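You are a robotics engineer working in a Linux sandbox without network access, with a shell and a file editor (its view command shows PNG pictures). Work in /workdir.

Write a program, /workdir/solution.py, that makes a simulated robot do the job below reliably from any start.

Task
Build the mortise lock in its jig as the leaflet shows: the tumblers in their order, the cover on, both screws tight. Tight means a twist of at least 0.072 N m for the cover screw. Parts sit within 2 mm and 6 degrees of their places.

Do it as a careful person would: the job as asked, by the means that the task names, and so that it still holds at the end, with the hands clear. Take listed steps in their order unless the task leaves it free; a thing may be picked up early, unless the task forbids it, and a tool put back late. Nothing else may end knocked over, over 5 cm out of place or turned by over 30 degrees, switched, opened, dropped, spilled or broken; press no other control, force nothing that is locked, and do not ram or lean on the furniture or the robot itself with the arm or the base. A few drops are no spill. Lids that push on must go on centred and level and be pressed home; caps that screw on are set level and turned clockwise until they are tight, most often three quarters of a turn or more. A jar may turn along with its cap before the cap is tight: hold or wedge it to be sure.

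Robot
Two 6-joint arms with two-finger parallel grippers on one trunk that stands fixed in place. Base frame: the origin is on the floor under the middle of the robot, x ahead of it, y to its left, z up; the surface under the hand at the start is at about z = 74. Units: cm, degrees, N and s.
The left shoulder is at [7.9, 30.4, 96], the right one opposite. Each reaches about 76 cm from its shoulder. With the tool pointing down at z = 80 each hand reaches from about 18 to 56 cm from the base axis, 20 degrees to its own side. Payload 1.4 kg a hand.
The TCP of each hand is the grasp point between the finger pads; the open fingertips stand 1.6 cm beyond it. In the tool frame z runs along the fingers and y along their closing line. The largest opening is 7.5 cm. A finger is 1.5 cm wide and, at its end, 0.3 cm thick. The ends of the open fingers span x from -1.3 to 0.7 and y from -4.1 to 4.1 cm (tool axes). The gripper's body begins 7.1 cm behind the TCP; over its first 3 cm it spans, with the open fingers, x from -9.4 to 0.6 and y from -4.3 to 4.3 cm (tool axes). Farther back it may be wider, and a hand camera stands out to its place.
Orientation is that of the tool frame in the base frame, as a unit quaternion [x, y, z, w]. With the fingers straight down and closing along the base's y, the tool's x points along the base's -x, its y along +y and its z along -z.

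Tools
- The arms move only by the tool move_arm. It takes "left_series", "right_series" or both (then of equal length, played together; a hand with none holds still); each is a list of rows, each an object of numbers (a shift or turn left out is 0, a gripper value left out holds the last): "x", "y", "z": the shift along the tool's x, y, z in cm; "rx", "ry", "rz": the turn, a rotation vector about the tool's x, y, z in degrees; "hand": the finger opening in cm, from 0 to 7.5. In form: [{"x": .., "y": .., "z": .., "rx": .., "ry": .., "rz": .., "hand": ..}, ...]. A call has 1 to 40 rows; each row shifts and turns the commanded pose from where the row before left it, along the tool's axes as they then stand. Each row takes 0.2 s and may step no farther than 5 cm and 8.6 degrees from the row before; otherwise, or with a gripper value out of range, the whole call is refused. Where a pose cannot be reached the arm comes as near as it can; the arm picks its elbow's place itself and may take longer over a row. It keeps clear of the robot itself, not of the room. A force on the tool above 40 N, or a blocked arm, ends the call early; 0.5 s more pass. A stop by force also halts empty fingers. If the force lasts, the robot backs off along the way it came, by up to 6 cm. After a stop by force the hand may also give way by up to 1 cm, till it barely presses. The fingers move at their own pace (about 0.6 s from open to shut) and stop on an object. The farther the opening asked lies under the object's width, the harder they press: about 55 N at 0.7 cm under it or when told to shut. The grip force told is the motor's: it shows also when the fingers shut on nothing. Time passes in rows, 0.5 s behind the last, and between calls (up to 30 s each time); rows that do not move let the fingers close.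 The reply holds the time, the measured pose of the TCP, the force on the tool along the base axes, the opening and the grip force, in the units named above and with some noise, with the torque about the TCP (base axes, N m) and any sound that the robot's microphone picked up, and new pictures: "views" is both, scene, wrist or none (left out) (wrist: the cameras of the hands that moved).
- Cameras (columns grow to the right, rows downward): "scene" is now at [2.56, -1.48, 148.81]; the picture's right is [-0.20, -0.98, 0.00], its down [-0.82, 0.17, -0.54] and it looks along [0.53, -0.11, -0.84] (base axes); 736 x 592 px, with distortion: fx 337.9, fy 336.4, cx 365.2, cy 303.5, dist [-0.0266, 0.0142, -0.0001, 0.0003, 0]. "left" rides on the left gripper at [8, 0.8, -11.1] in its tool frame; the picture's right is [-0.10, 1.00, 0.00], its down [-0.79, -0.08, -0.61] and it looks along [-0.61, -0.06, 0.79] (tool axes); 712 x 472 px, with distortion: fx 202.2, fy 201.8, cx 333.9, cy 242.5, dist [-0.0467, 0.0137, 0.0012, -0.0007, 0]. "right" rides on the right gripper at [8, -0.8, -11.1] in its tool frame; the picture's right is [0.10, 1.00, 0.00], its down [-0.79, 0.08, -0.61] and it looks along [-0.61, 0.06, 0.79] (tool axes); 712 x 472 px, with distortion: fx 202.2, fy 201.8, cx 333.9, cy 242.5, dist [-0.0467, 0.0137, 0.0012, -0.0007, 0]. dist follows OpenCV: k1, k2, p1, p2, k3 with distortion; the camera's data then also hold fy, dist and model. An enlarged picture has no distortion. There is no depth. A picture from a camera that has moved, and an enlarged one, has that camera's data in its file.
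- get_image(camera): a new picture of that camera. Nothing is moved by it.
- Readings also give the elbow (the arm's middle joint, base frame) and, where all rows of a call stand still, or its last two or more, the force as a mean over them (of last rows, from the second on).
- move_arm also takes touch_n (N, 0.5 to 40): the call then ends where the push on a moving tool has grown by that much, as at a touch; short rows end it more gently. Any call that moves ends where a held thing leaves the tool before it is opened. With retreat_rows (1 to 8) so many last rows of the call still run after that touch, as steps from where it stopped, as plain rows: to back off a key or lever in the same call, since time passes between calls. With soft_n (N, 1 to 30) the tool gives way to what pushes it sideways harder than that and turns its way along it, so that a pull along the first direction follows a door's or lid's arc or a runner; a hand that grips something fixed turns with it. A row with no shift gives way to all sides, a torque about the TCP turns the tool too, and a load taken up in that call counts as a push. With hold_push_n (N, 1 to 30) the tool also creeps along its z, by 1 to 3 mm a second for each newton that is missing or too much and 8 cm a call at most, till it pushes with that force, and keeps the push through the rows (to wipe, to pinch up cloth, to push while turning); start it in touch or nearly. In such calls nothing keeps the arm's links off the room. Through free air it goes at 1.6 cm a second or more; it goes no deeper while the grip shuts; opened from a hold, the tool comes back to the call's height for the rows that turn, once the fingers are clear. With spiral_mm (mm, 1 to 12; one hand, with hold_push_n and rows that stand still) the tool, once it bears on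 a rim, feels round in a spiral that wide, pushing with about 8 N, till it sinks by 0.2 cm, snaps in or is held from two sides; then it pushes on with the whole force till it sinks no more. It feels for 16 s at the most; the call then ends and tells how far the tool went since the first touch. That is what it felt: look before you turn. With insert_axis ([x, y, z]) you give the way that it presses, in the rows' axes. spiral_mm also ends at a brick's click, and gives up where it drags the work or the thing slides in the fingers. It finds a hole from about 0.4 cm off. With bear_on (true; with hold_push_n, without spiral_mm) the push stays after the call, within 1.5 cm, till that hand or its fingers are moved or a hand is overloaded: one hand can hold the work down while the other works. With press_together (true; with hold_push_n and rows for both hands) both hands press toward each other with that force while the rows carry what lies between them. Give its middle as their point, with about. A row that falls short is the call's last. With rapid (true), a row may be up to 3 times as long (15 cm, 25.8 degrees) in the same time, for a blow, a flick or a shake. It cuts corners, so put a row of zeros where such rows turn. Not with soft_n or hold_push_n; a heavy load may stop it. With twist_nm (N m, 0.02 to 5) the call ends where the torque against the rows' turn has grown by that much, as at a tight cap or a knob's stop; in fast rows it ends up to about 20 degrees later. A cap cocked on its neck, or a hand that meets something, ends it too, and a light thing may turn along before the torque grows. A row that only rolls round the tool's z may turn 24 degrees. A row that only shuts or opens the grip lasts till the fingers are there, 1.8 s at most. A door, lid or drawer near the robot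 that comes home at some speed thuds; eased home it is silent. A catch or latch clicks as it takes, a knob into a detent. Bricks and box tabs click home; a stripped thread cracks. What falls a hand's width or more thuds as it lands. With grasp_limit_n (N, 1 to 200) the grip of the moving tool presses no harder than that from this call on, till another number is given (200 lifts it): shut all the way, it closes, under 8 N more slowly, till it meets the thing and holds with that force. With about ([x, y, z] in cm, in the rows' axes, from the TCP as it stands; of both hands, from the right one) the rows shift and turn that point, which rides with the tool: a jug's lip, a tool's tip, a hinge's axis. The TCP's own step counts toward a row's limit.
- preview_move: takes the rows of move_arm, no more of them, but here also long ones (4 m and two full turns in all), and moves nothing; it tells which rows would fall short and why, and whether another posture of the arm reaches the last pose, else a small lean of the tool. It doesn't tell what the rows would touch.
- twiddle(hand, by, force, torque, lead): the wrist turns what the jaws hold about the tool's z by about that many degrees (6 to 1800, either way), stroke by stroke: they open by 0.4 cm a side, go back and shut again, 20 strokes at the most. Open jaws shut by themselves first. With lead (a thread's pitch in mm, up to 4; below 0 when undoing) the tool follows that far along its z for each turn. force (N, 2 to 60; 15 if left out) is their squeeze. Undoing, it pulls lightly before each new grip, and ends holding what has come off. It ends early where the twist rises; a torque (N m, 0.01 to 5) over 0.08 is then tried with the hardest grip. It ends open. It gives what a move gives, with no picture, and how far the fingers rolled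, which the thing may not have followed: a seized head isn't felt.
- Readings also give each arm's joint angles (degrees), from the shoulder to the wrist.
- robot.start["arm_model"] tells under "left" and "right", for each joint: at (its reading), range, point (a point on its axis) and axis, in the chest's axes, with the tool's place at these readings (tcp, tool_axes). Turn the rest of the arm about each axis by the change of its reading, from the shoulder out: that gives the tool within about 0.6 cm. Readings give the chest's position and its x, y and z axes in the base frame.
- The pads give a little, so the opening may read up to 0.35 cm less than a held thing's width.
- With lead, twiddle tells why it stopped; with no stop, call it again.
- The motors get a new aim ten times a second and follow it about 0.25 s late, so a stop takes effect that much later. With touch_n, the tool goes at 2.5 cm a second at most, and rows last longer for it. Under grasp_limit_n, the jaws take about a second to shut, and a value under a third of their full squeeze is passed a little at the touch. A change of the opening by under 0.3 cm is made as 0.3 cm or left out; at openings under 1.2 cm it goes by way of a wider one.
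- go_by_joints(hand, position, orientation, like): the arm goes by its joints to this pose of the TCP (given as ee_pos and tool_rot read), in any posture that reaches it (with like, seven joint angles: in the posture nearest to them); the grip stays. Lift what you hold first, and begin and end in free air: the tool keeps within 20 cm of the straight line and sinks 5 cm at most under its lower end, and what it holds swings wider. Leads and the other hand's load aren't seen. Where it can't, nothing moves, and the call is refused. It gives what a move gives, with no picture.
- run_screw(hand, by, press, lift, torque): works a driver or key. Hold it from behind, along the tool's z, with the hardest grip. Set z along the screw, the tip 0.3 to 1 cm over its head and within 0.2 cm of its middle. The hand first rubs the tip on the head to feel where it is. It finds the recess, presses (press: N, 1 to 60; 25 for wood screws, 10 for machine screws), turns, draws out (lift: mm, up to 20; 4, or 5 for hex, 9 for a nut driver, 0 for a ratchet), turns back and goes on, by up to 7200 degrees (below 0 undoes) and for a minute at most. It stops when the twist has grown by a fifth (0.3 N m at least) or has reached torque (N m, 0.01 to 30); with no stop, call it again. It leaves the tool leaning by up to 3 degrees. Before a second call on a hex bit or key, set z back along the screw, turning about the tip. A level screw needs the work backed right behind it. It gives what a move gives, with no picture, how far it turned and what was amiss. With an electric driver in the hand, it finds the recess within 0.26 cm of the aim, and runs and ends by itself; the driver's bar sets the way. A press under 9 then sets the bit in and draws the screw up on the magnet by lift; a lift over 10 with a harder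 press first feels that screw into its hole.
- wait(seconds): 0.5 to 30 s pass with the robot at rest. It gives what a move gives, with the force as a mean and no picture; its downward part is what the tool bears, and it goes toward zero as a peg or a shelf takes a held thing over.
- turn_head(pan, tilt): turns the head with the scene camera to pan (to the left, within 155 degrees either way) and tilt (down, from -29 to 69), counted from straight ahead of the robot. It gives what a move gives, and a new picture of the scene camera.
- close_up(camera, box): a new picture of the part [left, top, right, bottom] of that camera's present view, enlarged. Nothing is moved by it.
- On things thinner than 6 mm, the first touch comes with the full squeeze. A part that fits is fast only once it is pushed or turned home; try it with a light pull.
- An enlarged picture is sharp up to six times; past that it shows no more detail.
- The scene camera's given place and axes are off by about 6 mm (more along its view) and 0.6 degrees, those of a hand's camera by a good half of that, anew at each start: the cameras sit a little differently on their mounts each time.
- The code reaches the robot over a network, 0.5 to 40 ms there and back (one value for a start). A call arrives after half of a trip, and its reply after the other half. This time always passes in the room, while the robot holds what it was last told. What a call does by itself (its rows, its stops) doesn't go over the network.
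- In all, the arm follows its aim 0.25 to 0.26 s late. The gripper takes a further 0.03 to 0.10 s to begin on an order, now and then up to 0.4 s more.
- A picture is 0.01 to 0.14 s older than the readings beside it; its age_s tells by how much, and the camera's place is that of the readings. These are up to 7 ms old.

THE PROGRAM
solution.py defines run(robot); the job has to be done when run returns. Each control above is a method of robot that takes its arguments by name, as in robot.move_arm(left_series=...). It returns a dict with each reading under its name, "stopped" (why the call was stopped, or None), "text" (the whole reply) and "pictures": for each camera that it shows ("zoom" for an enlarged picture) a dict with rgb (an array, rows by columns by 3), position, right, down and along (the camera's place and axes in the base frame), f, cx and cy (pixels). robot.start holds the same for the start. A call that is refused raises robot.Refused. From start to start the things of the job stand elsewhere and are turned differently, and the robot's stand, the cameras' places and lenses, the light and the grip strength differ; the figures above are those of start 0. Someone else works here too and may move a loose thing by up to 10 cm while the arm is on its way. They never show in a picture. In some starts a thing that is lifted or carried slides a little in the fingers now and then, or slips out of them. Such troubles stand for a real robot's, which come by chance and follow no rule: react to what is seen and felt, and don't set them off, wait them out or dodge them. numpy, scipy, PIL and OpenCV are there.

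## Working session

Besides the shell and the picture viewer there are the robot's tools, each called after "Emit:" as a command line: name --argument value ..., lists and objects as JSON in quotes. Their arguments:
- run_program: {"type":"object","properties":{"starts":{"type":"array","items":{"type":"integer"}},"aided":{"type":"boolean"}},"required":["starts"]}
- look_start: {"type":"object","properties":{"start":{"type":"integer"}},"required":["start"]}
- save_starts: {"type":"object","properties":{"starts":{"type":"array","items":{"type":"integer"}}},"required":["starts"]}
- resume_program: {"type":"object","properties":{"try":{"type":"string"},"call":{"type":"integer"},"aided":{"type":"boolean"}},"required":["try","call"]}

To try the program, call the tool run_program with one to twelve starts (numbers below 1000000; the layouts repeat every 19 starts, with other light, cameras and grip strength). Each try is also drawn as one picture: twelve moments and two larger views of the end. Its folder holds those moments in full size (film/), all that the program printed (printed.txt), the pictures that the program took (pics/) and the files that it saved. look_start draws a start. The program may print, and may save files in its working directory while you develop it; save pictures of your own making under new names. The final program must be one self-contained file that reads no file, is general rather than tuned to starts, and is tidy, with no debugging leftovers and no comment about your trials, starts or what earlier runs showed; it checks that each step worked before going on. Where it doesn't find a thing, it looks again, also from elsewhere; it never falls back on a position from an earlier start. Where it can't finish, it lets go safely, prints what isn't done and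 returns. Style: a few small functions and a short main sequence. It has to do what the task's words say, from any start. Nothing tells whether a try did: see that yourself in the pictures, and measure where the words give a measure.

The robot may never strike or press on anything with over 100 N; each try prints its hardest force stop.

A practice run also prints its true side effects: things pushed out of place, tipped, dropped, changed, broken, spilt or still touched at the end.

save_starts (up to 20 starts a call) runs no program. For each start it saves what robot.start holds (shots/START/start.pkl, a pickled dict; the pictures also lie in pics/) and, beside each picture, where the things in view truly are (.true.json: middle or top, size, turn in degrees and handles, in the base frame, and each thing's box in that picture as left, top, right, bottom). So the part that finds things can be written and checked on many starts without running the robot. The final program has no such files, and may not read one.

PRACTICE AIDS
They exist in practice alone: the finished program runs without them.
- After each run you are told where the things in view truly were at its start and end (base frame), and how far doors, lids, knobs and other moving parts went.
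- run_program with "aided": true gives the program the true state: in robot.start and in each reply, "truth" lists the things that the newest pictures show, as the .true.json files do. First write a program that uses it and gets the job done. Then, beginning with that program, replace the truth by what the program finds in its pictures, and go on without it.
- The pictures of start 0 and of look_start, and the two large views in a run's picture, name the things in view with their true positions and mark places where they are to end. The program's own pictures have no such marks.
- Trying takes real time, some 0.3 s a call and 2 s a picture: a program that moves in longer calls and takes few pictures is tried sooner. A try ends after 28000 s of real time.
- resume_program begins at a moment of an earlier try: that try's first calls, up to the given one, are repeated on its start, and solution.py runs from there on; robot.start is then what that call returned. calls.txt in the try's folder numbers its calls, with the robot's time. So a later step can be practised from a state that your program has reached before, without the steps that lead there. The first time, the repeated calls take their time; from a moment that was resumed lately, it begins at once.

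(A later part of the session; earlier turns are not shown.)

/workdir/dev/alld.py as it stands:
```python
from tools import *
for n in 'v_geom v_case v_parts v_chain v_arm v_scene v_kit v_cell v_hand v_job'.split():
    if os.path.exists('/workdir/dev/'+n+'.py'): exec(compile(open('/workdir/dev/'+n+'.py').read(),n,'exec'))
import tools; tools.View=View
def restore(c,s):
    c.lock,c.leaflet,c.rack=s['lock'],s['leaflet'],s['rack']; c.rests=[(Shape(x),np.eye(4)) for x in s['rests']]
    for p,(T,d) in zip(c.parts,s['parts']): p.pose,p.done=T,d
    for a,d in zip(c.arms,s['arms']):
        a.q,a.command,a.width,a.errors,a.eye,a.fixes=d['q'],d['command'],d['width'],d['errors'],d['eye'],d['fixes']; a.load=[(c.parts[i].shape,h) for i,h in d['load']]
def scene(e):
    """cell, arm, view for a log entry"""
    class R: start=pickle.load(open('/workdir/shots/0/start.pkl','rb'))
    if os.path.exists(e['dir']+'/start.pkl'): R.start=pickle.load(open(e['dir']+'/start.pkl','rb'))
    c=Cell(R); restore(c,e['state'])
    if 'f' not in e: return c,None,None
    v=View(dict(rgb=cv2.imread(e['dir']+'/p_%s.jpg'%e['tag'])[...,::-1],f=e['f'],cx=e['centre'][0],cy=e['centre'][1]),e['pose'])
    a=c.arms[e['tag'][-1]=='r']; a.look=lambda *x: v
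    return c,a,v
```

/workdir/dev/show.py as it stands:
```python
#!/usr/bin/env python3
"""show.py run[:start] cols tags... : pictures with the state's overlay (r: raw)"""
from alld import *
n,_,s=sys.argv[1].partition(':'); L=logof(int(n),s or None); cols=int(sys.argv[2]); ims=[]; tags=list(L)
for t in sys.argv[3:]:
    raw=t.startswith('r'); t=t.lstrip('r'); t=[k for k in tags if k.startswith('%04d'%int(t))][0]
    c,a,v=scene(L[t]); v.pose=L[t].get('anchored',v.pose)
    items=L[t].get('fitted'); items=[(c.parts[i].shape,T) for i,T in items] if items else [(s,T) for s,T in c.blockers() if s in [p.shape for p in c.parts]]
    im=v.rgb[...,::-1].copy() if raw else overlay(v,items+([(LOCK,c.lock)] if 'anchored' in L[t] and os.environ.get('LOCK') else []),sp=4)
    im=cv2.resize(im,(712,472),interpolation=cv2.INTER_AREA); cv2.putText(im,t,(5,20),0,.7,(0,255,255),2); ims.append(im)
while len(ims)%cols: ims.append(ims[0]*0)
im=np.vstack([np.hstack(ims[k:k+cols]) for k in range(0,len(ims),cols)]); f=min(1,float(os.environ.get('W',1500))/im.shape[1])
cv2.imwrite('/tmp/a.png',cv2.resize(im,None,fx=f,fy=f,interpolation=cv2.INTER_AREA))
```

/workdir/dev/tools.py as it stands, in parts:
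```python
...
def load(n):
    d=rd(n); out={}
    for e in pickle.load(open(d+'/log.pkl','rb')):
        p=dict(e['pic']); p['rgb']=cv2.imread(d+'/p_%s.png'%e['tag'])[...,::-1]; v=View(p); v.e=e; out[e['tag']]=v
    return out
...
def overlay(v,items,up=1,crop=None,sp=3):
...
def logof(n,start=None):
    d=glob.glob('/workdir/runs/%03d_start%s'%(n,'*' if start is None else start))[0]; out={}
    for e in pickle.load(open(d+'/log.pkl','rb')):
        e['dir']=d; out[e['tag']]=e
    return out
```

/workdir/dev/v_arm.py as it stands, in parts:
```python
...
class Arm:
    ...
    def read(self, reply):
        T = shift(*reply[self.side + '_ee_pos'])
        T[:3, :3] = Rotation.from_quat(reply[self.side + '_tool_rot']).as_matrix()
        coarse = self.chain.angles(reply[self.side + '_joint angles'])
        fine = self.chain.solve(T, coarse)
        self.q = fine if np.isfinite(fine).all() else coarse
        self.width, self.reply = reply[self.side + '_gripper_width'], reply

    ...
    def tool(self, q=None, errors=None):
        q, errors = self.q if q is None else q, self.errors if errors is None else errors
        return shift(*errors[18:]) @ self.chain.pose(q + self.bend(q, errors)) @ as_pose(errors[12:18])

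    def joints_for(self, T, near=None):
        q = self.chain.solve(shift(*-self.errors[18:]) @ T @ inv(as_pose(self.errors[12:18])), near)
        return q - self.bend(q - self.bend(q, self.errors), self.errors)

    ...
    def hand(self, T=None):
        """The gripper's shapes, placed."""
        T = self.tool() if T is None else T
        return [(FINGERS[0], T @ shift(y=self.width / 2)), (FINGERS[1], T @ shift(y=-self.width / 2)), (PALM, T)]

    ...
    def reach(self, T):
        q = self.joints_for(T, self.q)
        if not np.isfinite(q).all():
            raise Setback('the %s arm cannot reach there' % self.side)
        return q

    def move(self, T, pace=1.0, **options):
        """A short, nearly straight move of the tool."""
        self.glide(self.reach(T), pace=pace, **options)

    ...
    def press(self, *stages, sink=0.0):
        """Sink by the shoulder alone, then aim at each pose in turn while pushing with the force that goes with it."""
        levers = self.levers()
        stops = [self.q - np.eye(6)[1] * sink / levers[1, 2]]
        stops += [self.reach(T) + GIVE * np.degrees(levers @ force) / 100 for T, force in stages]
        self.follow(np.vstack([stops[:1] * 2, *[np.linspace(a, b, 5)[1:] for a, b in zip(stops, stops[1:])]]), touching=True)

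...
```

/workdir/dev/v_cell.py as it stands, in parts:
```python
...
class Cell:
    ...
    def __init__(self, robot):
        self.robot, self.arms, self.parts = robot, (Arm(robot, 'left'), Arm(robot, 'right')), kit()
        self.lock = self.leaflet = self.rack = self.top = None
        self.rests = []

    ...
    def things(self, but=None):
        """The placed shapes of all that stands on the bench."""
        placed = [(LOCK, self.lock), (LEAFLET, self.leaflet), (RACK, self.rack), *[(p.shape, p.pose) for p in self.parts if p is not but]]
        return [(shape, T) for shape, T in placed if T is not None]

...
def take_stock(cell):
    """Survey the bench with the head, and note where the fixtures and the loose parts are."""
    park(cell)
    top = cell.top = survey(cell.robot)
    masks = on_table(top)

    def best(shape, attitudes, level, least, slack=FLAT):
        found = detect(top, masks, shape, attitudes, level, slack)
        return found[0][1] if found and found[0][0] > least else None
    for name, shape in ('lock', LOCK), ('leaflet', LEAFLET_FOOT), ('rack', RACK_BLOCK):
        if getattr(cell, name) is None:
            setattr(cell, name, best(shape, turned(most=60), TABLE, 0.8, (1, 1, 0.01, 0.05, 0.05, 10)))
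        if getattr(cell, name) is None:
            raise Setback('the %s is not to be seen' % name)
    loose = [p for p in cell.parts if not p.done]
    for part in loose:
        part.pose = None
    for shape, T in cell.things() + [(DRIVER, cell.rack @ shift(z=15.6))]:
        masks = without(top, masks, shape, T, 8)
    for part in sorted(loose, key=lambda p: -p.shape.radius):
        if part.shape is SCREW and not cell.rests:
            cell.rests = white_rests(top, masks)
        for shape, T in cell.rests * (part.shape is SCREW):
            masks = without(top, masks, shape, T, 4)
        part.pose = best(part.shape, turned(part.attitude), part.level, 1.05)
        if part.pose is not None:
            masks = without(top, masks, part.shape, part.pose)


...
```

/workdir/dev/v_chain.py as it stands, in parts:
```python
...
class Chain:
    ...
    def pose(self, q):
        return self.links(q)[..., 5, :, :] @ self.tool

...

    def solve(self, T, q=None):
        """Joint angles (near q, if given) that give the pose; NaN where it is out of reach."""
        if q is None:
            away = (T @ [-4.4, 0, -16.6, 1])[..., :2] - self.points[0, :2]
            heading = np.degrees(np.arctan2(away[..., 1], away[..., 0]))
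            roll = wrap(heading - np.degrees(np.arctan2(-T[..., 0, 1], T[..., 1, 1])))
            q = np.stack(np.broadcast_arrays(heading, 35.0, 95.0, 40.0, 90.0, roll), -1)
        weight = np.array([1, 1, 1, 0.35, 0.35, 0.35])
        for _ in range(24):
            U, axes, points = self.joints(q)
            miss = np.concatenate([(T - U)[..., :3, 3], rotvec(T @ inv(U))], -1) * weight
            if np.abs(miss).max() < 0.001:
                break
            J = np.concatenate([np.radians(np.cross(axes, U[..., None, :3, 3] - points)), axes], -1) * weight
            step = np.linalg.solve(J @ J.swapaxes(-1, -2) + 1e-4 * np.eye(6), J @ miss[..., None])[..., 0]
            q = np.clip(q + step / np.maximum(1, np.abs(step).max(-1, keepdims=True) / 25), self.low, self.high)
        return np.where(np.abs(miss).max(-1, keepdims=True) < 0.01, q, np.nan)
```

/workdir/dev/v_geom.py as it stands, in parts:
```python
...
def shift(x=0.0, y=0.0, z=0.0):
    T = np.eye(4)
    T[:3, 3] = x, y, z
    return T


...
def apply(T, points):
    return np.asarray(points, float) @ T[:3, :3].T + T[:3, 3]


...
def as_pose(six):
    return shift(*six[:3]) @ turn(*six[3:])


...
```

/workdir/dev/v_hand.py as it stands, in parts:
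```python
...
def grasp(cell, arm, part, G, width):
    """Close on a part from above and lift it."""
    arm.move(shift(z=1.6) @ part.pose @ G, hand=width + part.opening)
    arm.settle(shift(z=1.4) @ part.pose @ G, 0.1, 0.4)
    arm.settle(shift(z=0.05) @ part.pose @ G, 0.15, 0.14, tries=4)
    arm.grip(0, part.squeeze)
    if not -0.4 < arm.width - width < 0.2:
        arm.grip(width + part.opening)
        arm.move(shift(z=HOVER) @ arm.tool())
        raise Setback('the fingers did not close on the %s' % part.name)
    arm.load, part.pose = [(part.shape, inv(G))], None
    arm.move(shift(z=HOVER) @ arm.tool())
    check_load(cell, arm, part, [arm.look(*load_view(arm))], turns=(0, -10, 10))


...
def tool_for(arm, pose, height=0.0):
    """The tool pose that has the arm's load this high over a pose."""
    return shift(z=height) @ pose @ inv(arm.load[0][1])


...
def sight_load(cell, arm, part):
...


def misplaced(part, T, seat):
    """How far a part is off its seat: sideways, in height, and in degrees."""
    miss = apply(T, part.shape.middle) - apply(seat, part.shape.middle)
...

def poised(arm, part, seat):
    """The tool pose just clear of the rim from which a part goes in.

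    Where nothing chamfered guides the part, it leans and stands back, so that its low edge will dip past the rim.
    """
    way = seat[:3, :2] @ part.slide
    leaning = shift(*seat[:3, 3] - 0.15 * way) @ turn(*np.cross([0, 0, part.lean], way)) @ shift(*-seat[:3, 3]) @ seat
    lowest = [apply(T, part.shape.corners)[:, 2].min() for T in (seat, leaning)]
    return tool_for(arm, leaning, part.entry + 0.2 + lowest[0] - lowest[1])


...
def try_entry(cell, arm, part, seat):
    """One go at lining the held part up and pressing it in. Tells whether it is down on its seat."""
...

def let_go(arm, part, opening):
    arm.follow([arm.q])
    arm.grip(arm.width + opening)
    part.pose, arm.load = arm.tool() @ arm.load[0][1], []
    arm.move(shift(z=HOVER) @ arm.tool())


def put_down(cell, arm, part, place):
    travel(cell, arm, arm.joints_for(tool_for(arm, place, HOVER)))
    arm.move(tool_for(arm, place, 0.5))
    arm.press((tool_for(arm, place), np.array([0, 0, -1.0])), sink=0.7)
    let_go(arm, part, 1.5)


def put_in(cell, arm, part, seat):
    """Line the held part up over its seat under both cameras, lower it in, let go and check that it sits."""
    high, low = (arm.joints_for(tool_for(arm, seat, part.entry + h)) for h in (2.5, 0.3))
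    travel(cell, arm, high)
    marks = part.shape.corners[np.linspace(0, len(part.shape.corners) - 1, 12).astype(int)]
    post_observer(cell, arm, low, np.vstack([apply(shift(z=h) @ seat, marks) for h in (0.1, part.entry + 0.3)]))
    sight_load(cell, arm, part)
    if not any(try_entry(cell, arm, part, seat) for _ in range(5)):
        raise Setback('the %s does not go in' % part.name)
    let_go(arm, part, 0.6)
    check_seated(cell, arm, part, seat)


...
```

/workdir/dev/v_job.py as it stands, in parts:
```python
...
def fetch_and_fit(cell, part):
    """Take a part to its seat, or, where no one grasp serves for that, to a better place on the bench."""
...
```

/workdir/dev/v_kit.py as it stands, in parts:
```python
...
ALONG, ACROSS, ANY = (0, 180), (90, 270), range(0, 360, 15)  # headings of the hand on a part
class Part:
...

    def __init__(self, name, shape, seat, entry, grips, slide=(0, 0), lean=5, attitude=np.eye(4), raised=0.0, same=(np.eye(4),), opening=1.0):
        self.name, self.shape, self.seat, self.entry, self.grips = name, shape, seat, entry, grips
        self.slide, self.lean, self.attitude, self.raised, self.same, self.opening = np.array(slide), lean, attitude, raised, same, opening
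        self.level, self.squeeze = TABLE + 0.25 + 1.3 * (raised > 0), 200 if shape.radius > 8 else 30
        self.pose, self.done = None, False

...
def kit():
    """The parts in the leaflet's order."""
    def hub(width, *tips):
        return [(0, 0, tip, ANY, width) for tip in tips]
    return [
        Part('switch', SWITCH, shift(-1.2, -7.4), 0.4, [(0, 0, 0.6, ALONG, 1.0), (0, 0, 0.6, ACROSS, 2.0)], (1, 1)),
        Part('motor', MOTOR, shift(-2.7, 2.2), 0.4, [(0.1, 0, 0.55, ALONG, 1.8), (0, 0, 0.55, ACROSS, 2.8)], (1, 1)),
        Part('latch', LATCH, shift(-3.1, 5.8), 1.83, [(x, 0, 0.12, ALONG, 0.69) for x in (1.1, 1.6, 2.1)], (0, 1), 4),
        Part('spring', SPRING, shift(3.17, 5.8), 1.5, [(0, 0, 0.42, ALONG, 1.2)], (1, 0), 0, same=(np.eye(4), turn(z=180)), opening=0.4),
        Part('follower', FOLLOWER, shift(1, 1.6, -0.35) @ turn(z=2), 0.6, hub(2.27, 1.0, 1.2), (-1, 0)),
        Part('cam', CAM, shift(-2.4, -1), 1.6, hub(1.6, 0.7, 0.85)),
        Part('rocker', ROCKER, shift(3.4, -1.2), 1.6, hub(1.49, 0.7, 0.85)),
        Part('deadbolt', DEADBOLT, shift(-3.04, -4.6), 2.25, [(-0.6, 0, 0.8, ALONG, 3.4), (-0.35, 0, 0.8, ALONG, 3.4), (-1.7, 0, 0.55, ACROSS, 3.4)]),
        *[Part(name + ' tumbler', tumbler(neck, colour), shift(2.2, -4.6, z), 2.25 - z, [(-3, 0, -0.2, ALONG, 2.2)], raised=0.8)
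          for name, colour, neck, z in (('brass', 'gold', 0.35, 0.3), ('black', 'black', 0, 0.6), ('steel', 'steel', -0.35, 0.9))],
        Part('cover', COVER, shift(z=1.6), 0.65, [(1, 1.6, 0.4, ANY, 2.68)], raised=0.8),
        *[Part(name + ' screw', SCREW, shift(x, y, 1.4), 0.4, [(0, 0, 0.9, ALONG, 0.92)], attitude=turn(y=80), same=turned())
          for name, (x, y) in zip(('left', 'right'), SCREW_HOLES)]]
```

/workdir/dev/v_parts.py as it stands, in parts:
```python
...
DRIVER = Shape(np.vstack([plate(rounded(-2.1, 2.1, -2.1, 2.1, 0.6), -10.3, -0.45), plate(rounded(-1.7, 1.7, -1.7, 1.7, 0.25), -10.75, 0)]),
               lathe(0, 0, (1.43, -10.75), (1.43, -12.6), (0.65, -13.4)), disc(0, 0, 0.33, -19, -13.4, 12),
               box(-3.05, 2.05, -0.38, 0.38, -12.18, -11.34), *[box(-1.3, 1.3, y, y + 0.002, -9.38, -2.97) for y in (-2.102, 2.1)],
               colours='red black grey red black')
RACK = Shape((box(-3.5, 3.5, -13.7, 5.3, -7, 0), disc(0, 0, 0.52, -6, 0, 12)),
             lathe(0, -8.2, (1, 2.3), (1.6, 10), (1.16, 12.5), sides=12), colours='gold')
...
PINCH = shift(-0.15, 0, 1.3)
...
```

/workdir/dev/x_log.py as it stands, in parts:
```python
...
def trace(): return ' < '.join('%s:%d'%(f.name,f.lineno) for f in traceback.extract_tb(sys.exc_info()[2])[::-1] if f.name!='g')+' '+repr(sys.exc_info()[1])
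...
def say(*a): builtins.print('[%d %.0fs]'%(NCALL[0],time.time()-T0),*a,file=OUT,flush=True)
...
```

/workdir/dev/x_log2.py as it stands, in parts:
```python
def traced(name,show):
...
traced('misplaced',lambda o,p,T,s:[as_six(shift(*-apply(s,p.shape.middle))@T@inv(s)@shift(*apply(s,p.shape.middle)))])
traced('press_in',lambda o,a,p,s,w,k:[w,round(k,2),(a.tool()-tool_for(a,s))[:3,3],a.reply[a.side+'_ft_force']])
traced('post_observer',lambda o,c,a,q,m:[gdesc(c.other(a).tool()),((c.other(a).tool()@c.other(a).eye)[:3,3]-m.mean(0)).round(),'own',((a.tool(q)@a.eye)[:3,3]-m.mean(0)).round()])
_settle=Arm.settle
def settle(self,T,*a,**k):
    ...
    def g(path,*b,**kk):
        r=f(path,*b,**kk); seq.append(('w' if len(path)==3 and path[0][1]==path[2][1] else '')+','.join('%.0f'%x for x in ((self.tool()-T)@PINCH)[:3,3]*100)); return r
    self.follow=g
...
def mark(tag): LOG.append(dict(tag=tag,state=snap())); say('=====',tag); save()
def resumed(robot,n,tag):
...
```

```bash
cd /workdir/dev; ./lg 029 'lock 0\|refine\|  settle' | cut -d' ' -f3- | sort -s -k1,1 | tr -d '[]' | cut -c1-200
```

```text
A 1 3 from -.3 -.6 6.2 to .2 .7 -.1
A 1 5 from -.1 -.1 6.6 to -.6 . .4
A 1 5 from .5 -.1 7.7 to -1. -. -.1
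A 1 3 from .2 .6 7.  to -.9 .3 .5
A 1 3 from .5 .1 7.4 to -.2 . .7
A 1 1 from -.3 -.6 6.5 to -.5 -.3 .1
A 1 2 from -. .1 6.6 to -.4 -.6 . 
A 1 5 from 2.4 .9 8.  to -.7 .8 .5
A 1 1 from -1.4 -. 5.8 to -. -.1 -.1
A 1 2 from -.3 -.2 6.8 to -.8 -.4 .2
A 1 3 from .4 .1 6.4 to -1.3 1.4 .6
A 1 3 from .4 -.1 6.7 to -.4 .2 .9
B 1 2 from -1.5 -1.1 7.6 to 1.3 . -.5
B 1 4 from -.5 -1. 9.  to 1.6 .6 -.2
B 1 1 from -.5 -1.1 8.7 to 1.3 1.1 -.5
B 1 1 from -.7 -1.8 8.9 to .9 1.7 -.2
B 1 2 from -1. -1.9 8.1 to .9 .6 -.2
B 1 5 from -2.8 -2.1 5.9 to 1.3 1.3 . 
B 1 2 from -.9 -1.4 8.  to .8 .1 -.5
B 1 3 from -.5 -.6 8.7 to .8 .7 -.2
B 1 2 from -1.2 -.7 9.3 to 1.3 .2 -.7
B 1 5 from -.6 -1.7 9.3 to .7 1.3 -.6
B 1 1 from -1.3 -1.2 7.  to .3 .6 .1
B 1 1 from -1.5 -1. 9.3 to 1.2 1. .6
C 1 2 from -1.1 -1.3 7.9 to 1.6 .1 -.5
C 1 5 from -3.1 -1.7 7.3 to 1.6 1. .1
C 1 2 from -1.6 -1. 7.9 to 1. .7 -.5
C 1 5 from -1.1 -1.7 7.3 to . 1.1 . 
C 1 5 from -.8 -2. 8.4 to .7 .6 -. 
C 0 5 from -.3 -2. 8.9 to -.5 -1.2 4.2
C 1 5 from .3 -.9 10.8 to .7 -.2 -.2
C 1 2 from -1.5 -.7 7.3 to 1. .5 .1
C 1 3 from -1.2 -.6 8.7 to .7 -. -.7
C 1 2 from -2. -1.9 7.1 to .6 .9 -. 
C 0 1 from -1.8 -1.3 8.3 to -1.7 -1.5 4.5
C 0 5 from -.8 .2 9.3 to -1.8 .1 4.3
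D 1 2 from -1.4 -1.4 8.3 to 1.5 .2 -.3
D 1 2 from -. -.8 9.3 to 1.5 1.2 -. 
D 1 3 from -.8 -1.3 9.4 to .4 1.1 -.5
D 1 2 from -1.1 -.8 9.2 to .3 1.6 -.2
D 1 1 from -.5 -.4 9.2 to .2 .6 .1
D 1 4 from -1.5 -1.2 7.1 to 1.2 1.1 .2
D 1 5 from 1.3 -.8 8.4 to .6 -.3 .1
D 1 2 from -1.4 -1.4 8.3 to 1.1 .3 .1
D 1 4 from -2.2 -1.5 8.  to 1. .1 -.8
D 1 4 from -.4 -1.1 9.2 to 1.1 1.2 -.2
D 1 4 from -1.4 -1.4 8.9 to 1.6 .7 .3
D 0 2 from -1.6 -1.1 8.4 to -1.7 -1.2 4.2
E 1 2 from -.1 .1 6.8 to -. .2 -.7
E 1 5 from .4 -.4 5.8 to .3 -.1 -.1
E 1 2 from .5 -.1 6.6 to .8 1.2 -.2
E 1 5 from .3 -.6 8.2 to .7 1.1 . 
E 1 5 from -.5 -.5 5.3 to .6 .4 .4
E 1 2 from .5 .8 8.3 to .7 .5 . 
E 1 2 from -.5 .5 6.1 to . -.1 -.1
E 1 4 from .2 .1 6.8 to -. -.4 .2
E 1 3 from -. -.6 6.1 to .1 .2 -.6
E 1 2 from .3 -.2 7.3 to .2 1.5 .2
E 1 5 from .8 -.2 6.4 to -. 1.9 .2
E 1 4 from -.1 .2 7.5 to -.1 . .3
F 1 3 from -1.1 -1.3 8.8 to .2 .1 -1. 
F 1 2 from -.7 -.5 9.1 to .1 .9 -.2
F 1 2 from -.6 -.3 9.6 to .3 1.2 -.9
F 1 3 from -1.1 -.3 7.7 to 1.1 1.1 -.1
F 1 3 from -.8 -.3 9.3 to .3 .2 -. 
F 1 3 from -.3 -.6 8.9 to 1.6 .9 -.2
F 1 5 from -2. -1.9 7.1 to 1. .1 -.3
F 1 2 from -1.1 -1. 8.  to 1.2 .5 -.1
F 1 5 from -1.8 -1.5 8.4 to .5 .4 -.8
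F 1 3 from .4 -.7 9.7 to .3 1.4 -.3
F 1 1 from -1.4 -1.4 8.3 to 1.5 .7 .1
F 1 4 from -.6 -1.3 7.4 to .9 .9 .5
end
```

```bash
cd /workdir/dev; python3 - <<'EOF'
s=open('v_hand.py').read()
a=s.index("def poised("); b=s.index("def let_go(")
s=s[:a]+'''def try_entry(cell, arm, part, seat, wiggle):
    """One go at lining the held part up and pressing it in, feeling about on the rim with wiggle N. Tells if it is down."""
    arm.settle(tool_for(arm, seat, part.entry + 0.3), 0.15, 0.2, sinking=True)
    sight_load(cell, arm, part)
    arm.settle(tool_for(arm, seat, part.entry + 0.3), 0.07, 0.15, sinking=True, tries=8)
    rim = tool_for(arm, seat, max(part.entry - 0.6, 0))
    pushes = [(0, 0), *wiggle * np.array([(1, 1), (-1, -1), (1, -1), (-1, 1), (0, 0)])][:6 if wiggle else 1]
    arm.press(*[(rim, (x, y, -1)) for x, y in pushes], (tool_for(arm, seat), (0, 0, -3.5)),
              sink=(arm.tool() - tool_for(arm, seat, part.entry - 0.05))[2, 3])
    aside, height, _ = misplaced(part, sight_load(cell, arm, part), seat)
    if aside < 0.17 and height < 0.22:
        return True
    arm.move(tool_for(arm, seat, part.entry + 1.0))


'''+s[b:]
s=s.replace("any(try_entry(cell, arm, part, seat) for _ in range(5))","any(try_entry(cell, arm, part, seat, wiggle) for wiggle in (0, 1, 1, 0, 1.5, 1.5))")
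s=s.replace("np.array([0, 0, -1.0])), sink=0.7)","(0, 0, -1)), sink=0.7)")
s=s.replace("""    arm.settle(shift(z=1.4) @ part.pose @ G, 0.1, 0.4)
    arm.settle(shift(z=0.05) @ part.pose @ G, 0.15, 0.14, tries=4)
""","""    arm.settle(shift(z=1.4) @ part.pose @ G, 0.1, 0.3)
    for _ in range(3):
        if abs((arm.tool() - part.pose @ G)[2, 3] - 0.05) > 0.14:
            arm.move(shift(z=0.05) @ part.pose @ G)
    say('  at grasp',((arm.tool()-part.pose@G)@PINCH)[:3,3]) # DEBUG
""")
open('v_hand.py','w').write(s)
s=open('v_kit.py').read()
s=s.replace("slide=(0, 0), lean=5, ","").replace("self.slide, self.lean, self.attitude, self.raised, self.same, self.opening = np.array(slide), lean, attitude, raised, same, opening","self.attitude, self.raised, self.same, self.opening = attitude, raised, same, opening")
s=s.replace("], (1, 1)),","]),").replace("], (0, 1), 4),","]),").replace("], (1, 0), 0, same","], same").replace(", (-1, 0)),","),")
open('v_kit.py','w').write(s)
s=open('v_cell.py').read()
s=s.replace("self.lock = self.leaflet = self.rack = self.top = None","self.lock = self.leaflet = self.rack = self.top = None")
s=s.replace("(RACK, self.rack), *[","(RACK, self.rack), (DRIVER, None if self.rack is None else self.rack @ shift(z=15.6)), *[")
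s=s.replace("cell.things() + [(DRIVER, cell.rack @ shift(z=15.6))]","cell.things()")
open('v_cell.py','w').write(s)
s=open('x_log2.py').read()
a=s.index("traced('press_in'"); b=s.index("traced('post_observer'")
s=s[:a]+s[b:]
s=s.replace("('w' if len(path)==3 and path[0][1]==path[2][1] else '')+","")
open('x_log2.py','w').write(s)
EOF
cat > x30.py <<'EOF'


def run(robot):
    cell=resumed(robot,24,'deadbolt')
    try:
        for part in cell.parts[7:12]:
            mark(part.name)
            while not part.done: fetch_and_fit(cell,part)
    except Exception: say(trace())
    mark('end')
EOF
./m x_log x_log2 x30
```

```text
(no output)
```

Emit:
resume_program --try "024_start19" --call 356

```text
start 19: the program ran to its end; ended at 576 s after 9 calls; force stops 0; side effects: mortise bolt is still touched; picture: runs/030_start19/film.png
truly, at the start (base frame, cm): latch bolt middle [51.6, 31.4, 74.8], turned -113.0 degrees; bolt spring middle [43.0, 10.1, 75.1], turned -90.0 degrees; spindle follower middle [32.8, 8.9, 75.6], turned 60.0 degrees; return rocker middle [50.9, 7.3, 74.7], turned 31.0 degrees; throw cam middle [38.7, 6.2, 75.2], turned -104.0 degrees; clutch motor middle [33.7, -2.1, 74.7], turned 178.0 degrees; deadbolt middle [51.2, -63.9, 74.8], turned -40.0 degrees; brass tumbler middle [33.0, -39.8, 75.4], turned -92.0 degrees; black tumbler middle [32.8, -45.3, 75.4], turned -92.0 degrees; steel tumbler middle [33.2, -34.3, 75.4], turned -92.0 degrees; bolt switch middle [29.7, -57.1, 74.7], turned -27.0 degrees; mortise cover middle [29.0, -20.2, 76.1], turned 73.0 degrees; cover screw middle [26.8, -37.0, 74.6], turned -178.0 degrees; cover screw middle [45.1, -39.6, 74.8], turned -82.0 degrees; cover plate rest middle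 [31.9, -13.0, 74.7], turned -92.0 degrees; bolt parts board middle [37.2, -41.4, 74.8], turned -92.0 degrees
truly, at the end (base frame, cm): latch bolt middle [43.1, -9.2, 75.8], turned -90.0 degrees; bolt spring middle [48.7, -9.1, 75.7], turned -90.0 degrees; spindle follower middle [46.5, -12.2, 75.9], turned -90.0 degrees; return rocker middle [48.9, -15.1, 75.8], turned -89.0 degrees; throw cam middle [43.1, -16.5, 75.8], turned -90.0 degrees; clutch motor middle [42.8, -12.8, 75.7], turned -90.0 degrees; deadbolt middle [51.3, -63.7, 75.2], turned -39.0 degrees; brass tumbler middle [33.0, -39.8, 75.4], turned -92.0 degrees; black tumbler middle [32.8, -45.3, 75.4], turned -92.0 degrees; steel tumbler middle [33.2, -34.3, 75.4], turned -92.0 degrees; bolt switch middle [44.3, -22.4, 75.7], turned -91.0 degrees; mortise cover middle [29.0, -20.2, 76.1], turned 73.0 degrees; cover screw middle [26.8, -37.0, 74.6], turned -178.0 degrees; cover screw middle [45.1, -39.6, 74.8], turned -82.0 degrees; mortise lock leaflet middle [68.3, -6.7, 87.3], turned -94.0 degrees; mortise case middle [45.4, -15.0, 76.0], turned -90.0 degrees
truly, parts that move: electric cross screwdriver shaft turns from 0 (shut) to 360 (open) degrees: 0 at the start, 0 to 0 on the way, 0 at the end; way bar (green end pushed in: it drives in; red: o slides from -5 (shut) to 5 (open) mm: 5 at the start, 5 to 5 on the way, 5 at the end
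```

```bash
cd /workdir/dev; ./lg 030
```

```text
356 ===== deadbolt
356 choose_grasp deadbolt right w 3.4 pick h-40 t19 place h-90 t18
358 spot deadbolt True [52.16 -64.08 74.99] yaw 51 tilt 1
358 choose_grasp deadbolt right w 3.4 pick h-39 t19 place h-90 t18
361 settle -22,18,-62 7,-4,12
364 at grasp [-.15 .18 .01]
365 grip 0 3.36 27.3
365 reach:646 < move:651 < grasp:1192 < fetch_and_fit:1318 < run:1426 Setback('the right arm cannot reach there')
365 ===== end
```

```bash
cd /workdir/dev; python3 - <<'EOF'
s=open('v_chain.py').read()
s=s.replace('''    def solve(self, T, q=None):
        """Joint angles (near q, if given) that give the pose; NaN where it is out of reach."""''','''    def solve(self, T, q=None, spare=0):
        """Joint angles (near q, if given) that give the pose, using up spare degrees of their margins; else NaN."""''')
s=s.replace("self.low, self.high)\n        return np.where","self.low - spare, self.high + spare)\n        return np.where")
open('v_chain.py','w').write(s)
s=open('v_arm.py').read()
s=s.replace("self.chain.solve(T, coarse)","self.chain.solve(T, coarse, 8)")
s=s.replace("def joints_for(self, T, near=None):","def joints_for(self, T, near=None, spare=0):").replace("@ inv(as_pose(self.errors[12:18])), near)","@ inv(as_pose(self.errors[12:18])), near, spare)")
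s=s.replace("""        q = self.joints_for(T, self.q)
        if not np.isfinite(q).all():""","""        q = self.joints_for(T, self.q, 4.5)
        if not np.isfinite(q).all():""")
open('v_arm.py','w').write(s)
EOF
./m x_log x_log2 x30; python3 - <<'EOF'
from alld import *
L=logof(30); c,_,_=scene(L['end']); a=c.arms[1]; print(a.q,a.chain.low,a.chain.high)
print(a.joints_for(shift(z=3.5)@a.tool(),a.q,4.5))
EOF
```

```text
[-40.234  73.758  34.892  52.818  89.197  -7.638] [-110.  -83.   30.  -83.    7. -113.] [110. 113. 170.  83. 173. 113.]
[-40.234  72.932  28.587  59.947  89.197  -7.638]
```

Emit:
resume_program --try "024_start19" --call 356

```text
start 19: the program ran to its end; ended at 717 s after 105 calls; force stops 0; side effects: mortise tumbler0 is still touched; picture: runs/031_start19/film.png
truly, at the start (base frame, cm): latch bolt middle [51.6, 31.4, 74.8], turned -113.0 degrees; bolt spring middle [43.0, 10.1, 75.1], turned -90.0 degrees; spindle follower middle [32.8, 8.9, 75.6], turned 60.0 degrees; return rocker middle [50.9, 7.3, 74.7], turned 31.0 degrees; throw cam middle [38.7, 6.2, 75.2], turned -104.0 degrees; clutch motor middle [33.7, -2.1, 74.7], turned 178.0 degrees; deadbolt middle [51.2, -63.9, 74.8], turned -40.0 degrees; brass tumbler middle [33.0, -39.8, 75.4], turned -92.0 degrees; black tumbler middle [32.8, -45.3, 75.4], turned -92.0 degrees; steel tumbler middle [33.2, -34.3, 75.4], turned -92.0 degrees; bolt switch middle [29.7, -57.1, 74.7], turned -27.0 degrees; mortise cover middle [29.0, -20.2, 76.1], turned 73.0 degrees; cover screw middle [26.8, -37.0, 74.6], turned -178.0 degrees; cover screw middle [45.1, -39.6, 74.8], turned -82.0 degrees; cover plate rest middle [31.9, -13.0, 74.7], turned -92.0 degrees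; bolt parts board middle [37.2, -41.4, 74.8], turned -92.0 degrees
truly, at the end (base frame, cm): latch bolt middle [43.0, -9.2, 75.8], turned -90.0 degrees; bolt spring middle [48.7, -9.1, 75.7], turned -90.0 degrees; spindle follower middle [46.5, -12.2, 75.9], turned -90.0 degrees; return rocker middle [48.9, -15.1, 75.8], turned -89.0 degrees; throw cam middle [43.1, -16.5, 75.8], turned -90.0 degrees; clutch motor middle [42.8, -12.8, 75.7], turned -90.0 degrees; deadbolt middle [44.0, -19.6, 75.8], turned -90.0 degrees; brass tumbler middle [45.9, -19.6, 78.1], turned -90.0 degrees; black tumbler middle [32.8, -45.3, 75.4], turned -92.0 degrees; steel tumbler middle [33.2, -34.3, 75.4], turned -92.0 degrees; bolt switch middle [44.3, -22.4, 75.7], turned -91.0 degrees; mortise cover middle [29.0, -20.2, 76.1], turned 73.0 degrees; cover screw middle [26.8, -37.0, 74.6], turned -178.0 degrees; cover screw middle [45.1, -39.6, 74.8], turned -82.0 degrees; mortise case middle [45.4, -15.0, 76.0], turned -90.0 degrees; cover plate rest middle [31.9, -13.0, 74.7], turned -92.0 degrees
```

```bash
cd /workdir/dev; ./lg 031
```

```text
356 ===== deadbolt
356 choose_grasp deadbolt right w 3.4 pick h-40 t19 place h-90 t18
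358 spot deadbolt True [52.1 -64.07 74.86] yaw 51 tilt 1
358 choose_grasp deadbolt right w 3.4 pick h-39 t19 place h-90 t18
361 settle 29,-31,27 -6,-3,0
363 at grasp [.02 -.05 .1 ]
364 grip 0 3.36 26.2
368 post_observer h-70 t61 [7. 30. 7.] own [-4. 12. 11.]
371 settle 2,-10,-17
375 settle -8,-7,-4 4,7,7
378 misplaced [.01 -. .05 -.19 -.31 -.26]
380 grip 3.96 3.96 .1
383 misplaced [.02 . .03 -.6 -.18 -.45]
383 ===== brass tumbler
383 choose_grasp brass tumbler right w 2.2 pick h-2 t-0 place h0 t-0
385 spot brass tumbler True [33.71 -39.84 75.51] yaw -2 tilt 1
385 choose_grasp brass tumbler right w 2.2 pick h-2 t1 place h0 t-0
386 settle 
387 at grasp [.01 .01 .09]
388 grip 0 2.14 25.9
392 post_observer h-50 t60 [-3. 25. 5.] own [-10. -1. 13.]
396 settle 40,-2,15 3,11,13
400 settle -1,-12,-9 -1,2,-1
403 misplaced [-.05 -.02 .56 .35 -.41 .02]
405 settle 13,-2,8
410 settle 10,-11,4 3,9,9 7,1,1
413 misplaced [-.05 -.03 .53 -.48 -.41 .33]
416 settle 11,14,-1 8,0,-0
421 settle -8,7,-1 7,-7,12 -4,-1,6
424 misplaced [-.01 -.02 .55 .4 -.59 .54]
426 settle 13,9,12
430 settle 1,-6,5 -7,1,-4
433 misplaced [-.05 -.03 .53 -.31 .45 .67]
437 settle 20,16,23 -28,-7,-15 12,-1,2
444 settle 16,-2,25 -16,-4,-15 13,6,-2 -16,-3,7 7,3,5
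447 misplaced [.03 -.01 .54 .09 -.32 .59]
450 settle 9,0,21 -4,6,-7
457 settle 18,-8,5 -9,-3,5 -4,13,-8 3,-10,4 -8,-2,-7
460 misplaced [.03 -.03 .54 .32 .26 .64]
461 put_in:1298 < fetch_and_fit:1319 < run:1426 Setback('the brass tumbler does not go in')
461 ===== end
```

```bash
cd /workdir/dev; W=1424 ./show.py 31 2 r402 r403 402 403
```

```text
(no output)
```

View /tmp/a.png

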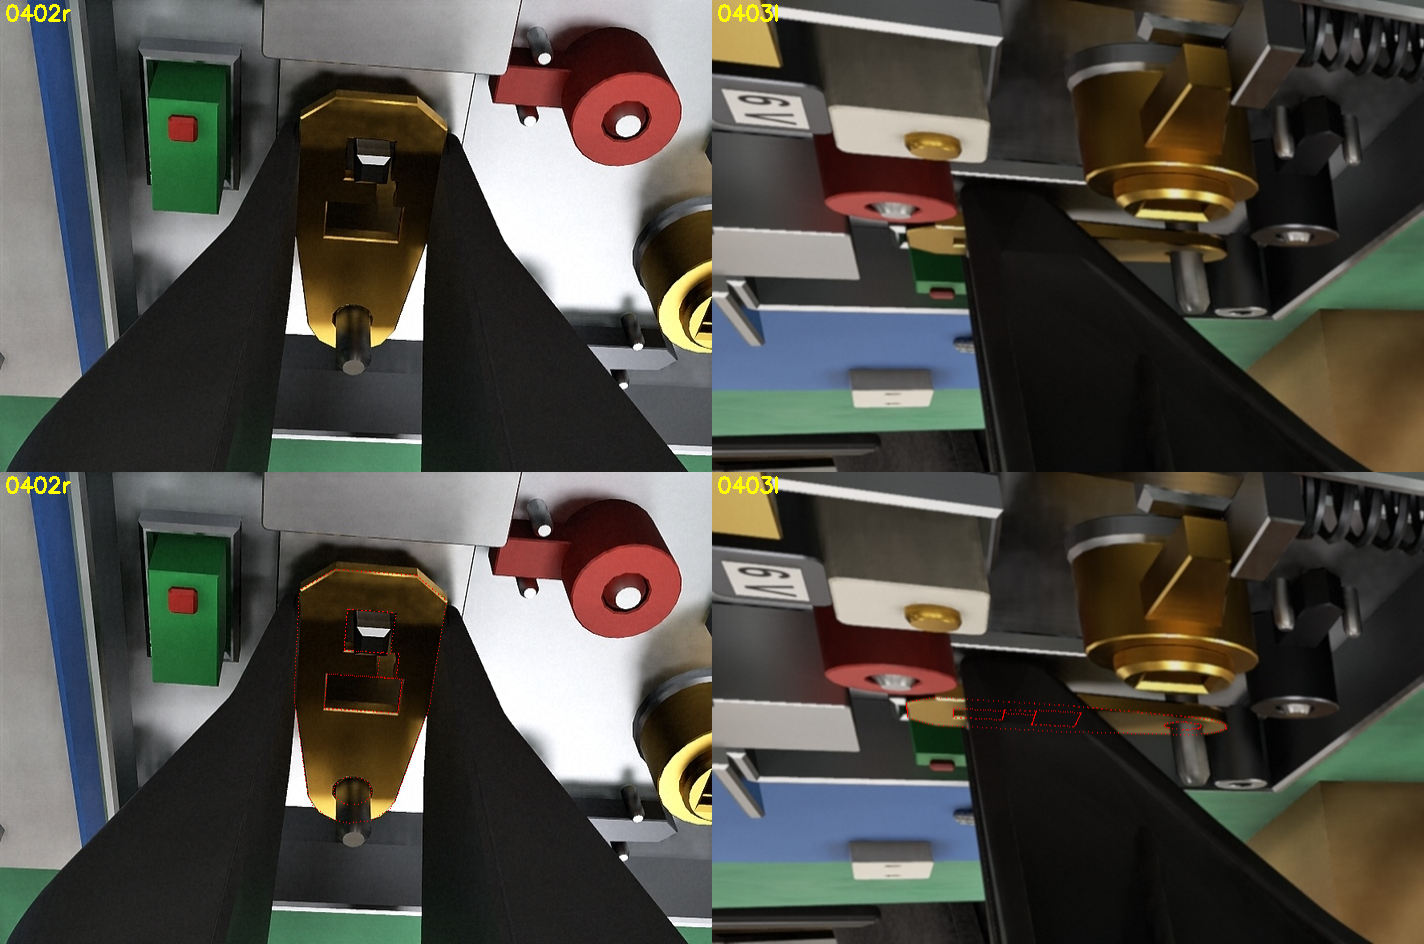

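```bash
cd /workdir/dev; ./lg 031 xxx | sed -n '/brass tumbler$/,/^403 mis/p'; python3 - <<'EOF'
from alld import *
L=logof(31)
for t in '0390r','0393r','0397r','0402r','0406r':
    if t in L:
        c,a,v=scene(L[t]); H=a.load[0][1]; print(t,apply(inv(H),[[-.72,0,1.6],[.4,0,1.6]]).ravel(), apply(inv(c.lock)@a.tool(),[[-.72,0,1.6],[.4,0,1.6]]).ravel())
print([k for k in L][:40])
EOF
```

```text
383 ===== brass tumbler
383 choose_grasp brass tumbler right w 2.2 pick h-2 t-0 place h0 t-0
385 refine 0385r q .89 [.04 .01 -.06 -.72 -.11 .04]
385 spot brass tumbler True [33.71 -39.84 75.51] yaw -2 tilt 1
385 choose_grasp brass tumbler right w 2.2 pick h-2 t1 place h0 t-0
386 settle 
387 at grasp [.01 .01 .09]
388 grip 0 2.14 25.9
390 refine 0390r q .84 [-.01 . .12 -.48 .29 -.26]
392 post_observer h-50 t60 [-3. 25. 5.] own [-10. -1. 13.]
393 lock 0393r q .75 [-.06 -.23 .11 -.17 -.15 -.36]
394 lock 0394l q .73 [-.09 .32 -.19 .06 -.47 .07]
394 refine 0393r,0394l q .82 [-.01 -.02 .03 -.82 -.1 -.36]
396 settle 40,-2,15 3,11,13
397 lock 0397r q .74 [-.02 .12 .04 -.28 -.04 -.05]
398 lock 0398l q .74 [.04 .05 . .21 .23 .36]
398 refine 0397r,0398l q .84 [-.03 .01 .03 -.2 .5 .35]
400 settle -1,-12,-9 -1,2,-1
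402 lock 0402r q .77 [.01 .04 .05 -.12 -.04 -.05]
403 lock 0403l q .74 [.05 -.33 -.09 -.31 .01 -.33]
403 refine 0402r,0403l q .86 [.02 . -.01 .16 -.5 .15]
403 misplaced [-.05 -.02 .56 .35 -.41 .02]
0390r [-2.43  0.   -0.2  -3.55  0.   -0.2 ] [-13.206 -24.794   3.296 -14.325 -24.758   3.271]
0393r [-2.423 -0.001 -0.324 -3.543 -0.006 -0.329] [-0.421 -4.517  4.255 -1.541 -4.526  4.262]
0397r [-2.41   0.022 -0.352 -3.53   0.01  -0.355] [-0.176 -4.469  2.329 -1.296 -4.476  2.322]
0402r [-2.376  0.021 -0.384 -3.496  0.016 -0.397] [-0.257 -4.64   0.441 -1.377 -4.642  0.43 ]
0406r [-2.404  0.017 -0.366 -3.524  0.015 -0.369] [-0.077 -4.605  2.263 -1.197 -4.603  2.264]
['0011top', 'deadbolt', '0358r', '0366r', '0369r', '0370l', '0372r', '0373l', '0377r', '0378l', '0382r', '0383l', 'brass tumbler', '0385r', '0390r', '0393r', '0394l', '0397r', '0398l', '0402r', '0403l', '0406r', '0407l', '0412r', '0413l', '0417r', '0418l', '0423r', '0424l', '0427r', '0428l', '0432r', '0433l', '0438r', '0439l', '0446r', '0447l', '0451r', '0452l', '0459r']
```

```bash
cd /workdir/dev; python3 - <<'EOF'
from alld import *
L=logof(31); ims=[]
for t,u in ('0403l','0402r'),('0378l','0377r'):
    c,_,v=scene(L[t]); v.pose=L[t]['anchored']; a=c.arms[1]
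    _,_,w=scene(L[u]); w.pose=L[u]['anchored']
    T=w.pose@inv(a.eye)
    ims.append(np.hstack([overlay(x,a.hand(T)[:2],sp=3) for x in (w,v)]))
im=np.vstack(ims); cv2.imwrite('/tmp/a.png',im)
EOF
```

```text
(no output)
```

View /tmp/a.png

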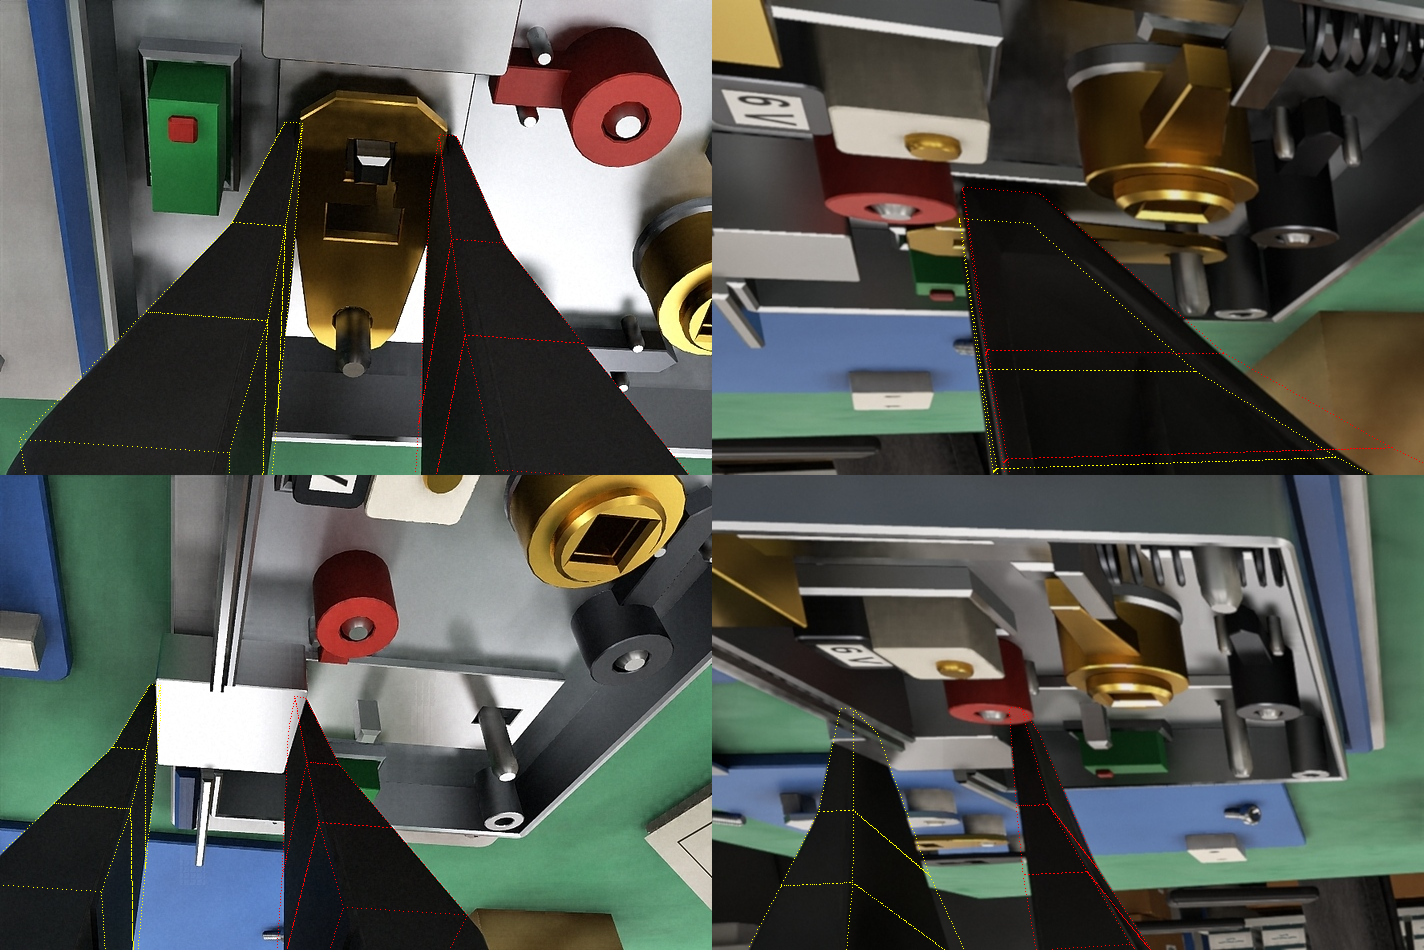

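```bash
cd /workdir/dev; python3 - <<'EOF'
s=open('v_kit.py').read()
s=s.replace("opening=1.0):","opening=1.0, drop=0.22):").replace("self.attitude, self.raised, self.same, self.opening = attitude, raised, same, opening","self.attitude, self.raised, self.same, self.opening, self.drop = attitude, raised, same, opening, drop")
s=s.replace("[(-3, 0, -0.2, ALONG, 2.2)], raised=0.8)","[(-3, 0, -0.12, ALONG, 2.2)], raised=0.8, drop=min(0.65, 1.38 - z))")
open('v_kit.py','w').write(s)
s=open('v_hand.py').read()
s=s.replace("height < 0.22:","height < part.drop:")
open('v_hand.py','w').write(s)
EOF
sed -i "s/resumed(robot,24,'deadbolt')/resumed(robot,31,'brass tumbler')/; s/parts\[7:12\]/parts[8:12]/" x30.py; ./m x_log x_log2 x30
```

```text
(no output)
```

Emit:
resume_program --try "031_start19" --call 383

```text
start 19: the program ran to its end; ended at 731 s after 88 calls; force stops 0; side effects: mortise cover is still touched; picture: runs/032_start19/film.png
truly, at the start (base frame, cm): latch bolt middle [51.6, 31.4, 74.8], turned -113.0 degrees; bolt spring middle [43.0, 10.1, 75.1], turned -90.0 degrees; spindle follower middle [32.8, 8.9, 75.6], turned 60.0 degrees; return rocker middle [50.9, 7.3, 74.7], turned 31.0 degrees; throw cam middle [38.7, 6.2, 75.2], turned -104.0 degrees; clutch motor middle [33.7, -2.1, 74.7], turned 178.0 degrees; deadbolt middle [51.2, -63.9, 74.8], turned -40.0 degrees; brass tumbler middle [33.0, -39.8, 75.4], turned -92.0 degrees; black tumbler middle [32.8, -45.3, 75.4], turned -92.0 degrees; steel tumbler middle [33.2, -34.3, 75.4], turned -92.0 degrees; bolt switch middle [29.7, -57.1, 74.7], turned -27.0 degrees; mortise cover middle [29.0, -20.2, 76.1], turned 73.0 degrees; cover screw middle [26.8, -37.0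, 74.6], turned -178.0 degrees; cover screw middle [45.1, -39.6, 74.8], turned -82.0 degrees; cover plate rest middle [31.9, -13.0, 74.7], turned -92.0 degrees; bolt parts board middle [37.2, -41.4, 74.8], turned -92.0 degrees
truly, at the end (base frame, cm): latch bolt middle [43.1, -9.2, 75.8], turned -90.0 degrees; bolt spring middle [48.7, -9.1, 75.7], turned -90.0 degrees; spindle follower middle [46.5, -12.2, 75.9], turned -90.0 degrees; return rocker middle [48.9, -15.1, 75.8], turned -89.0 degrees; throw cam middle [43.1, -16.5, 75.8], turned -90.0 degrees; clutch motor middle [42.8, -12.8, 75.7], turned -90.0 degrees; deadbolt middle [44.0, -19.6, 75.8], turned -90.0 degrees; brass tumbler middle [45.9, -19.6, 75.5], turned -90.0 degrees; black tumbler middle [45.9, -19.6, 75.8], turned -90.0 degrees; steel tumbler middle [45.9, -19.7, 76.1], turned -89.0 degrees; bolt switch middle [44.3, -22.4, 75.7], turned -91.0 degrees; mortise cover middle [45.4, -14.9, 80.1], turned -89.0 degrees; cover screw middle [26.8, -37.0, 74.6], turned -179.0 degrees; cover screw middle [45.1, -39.7, 74.8], turned -82.0 degrees; mortise case middle [45.4, -15.0, 76.0], turned -90.0 degrees; latch parts board middle [38.5, 12.5, 74.5], turned -90.0 degrees
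```

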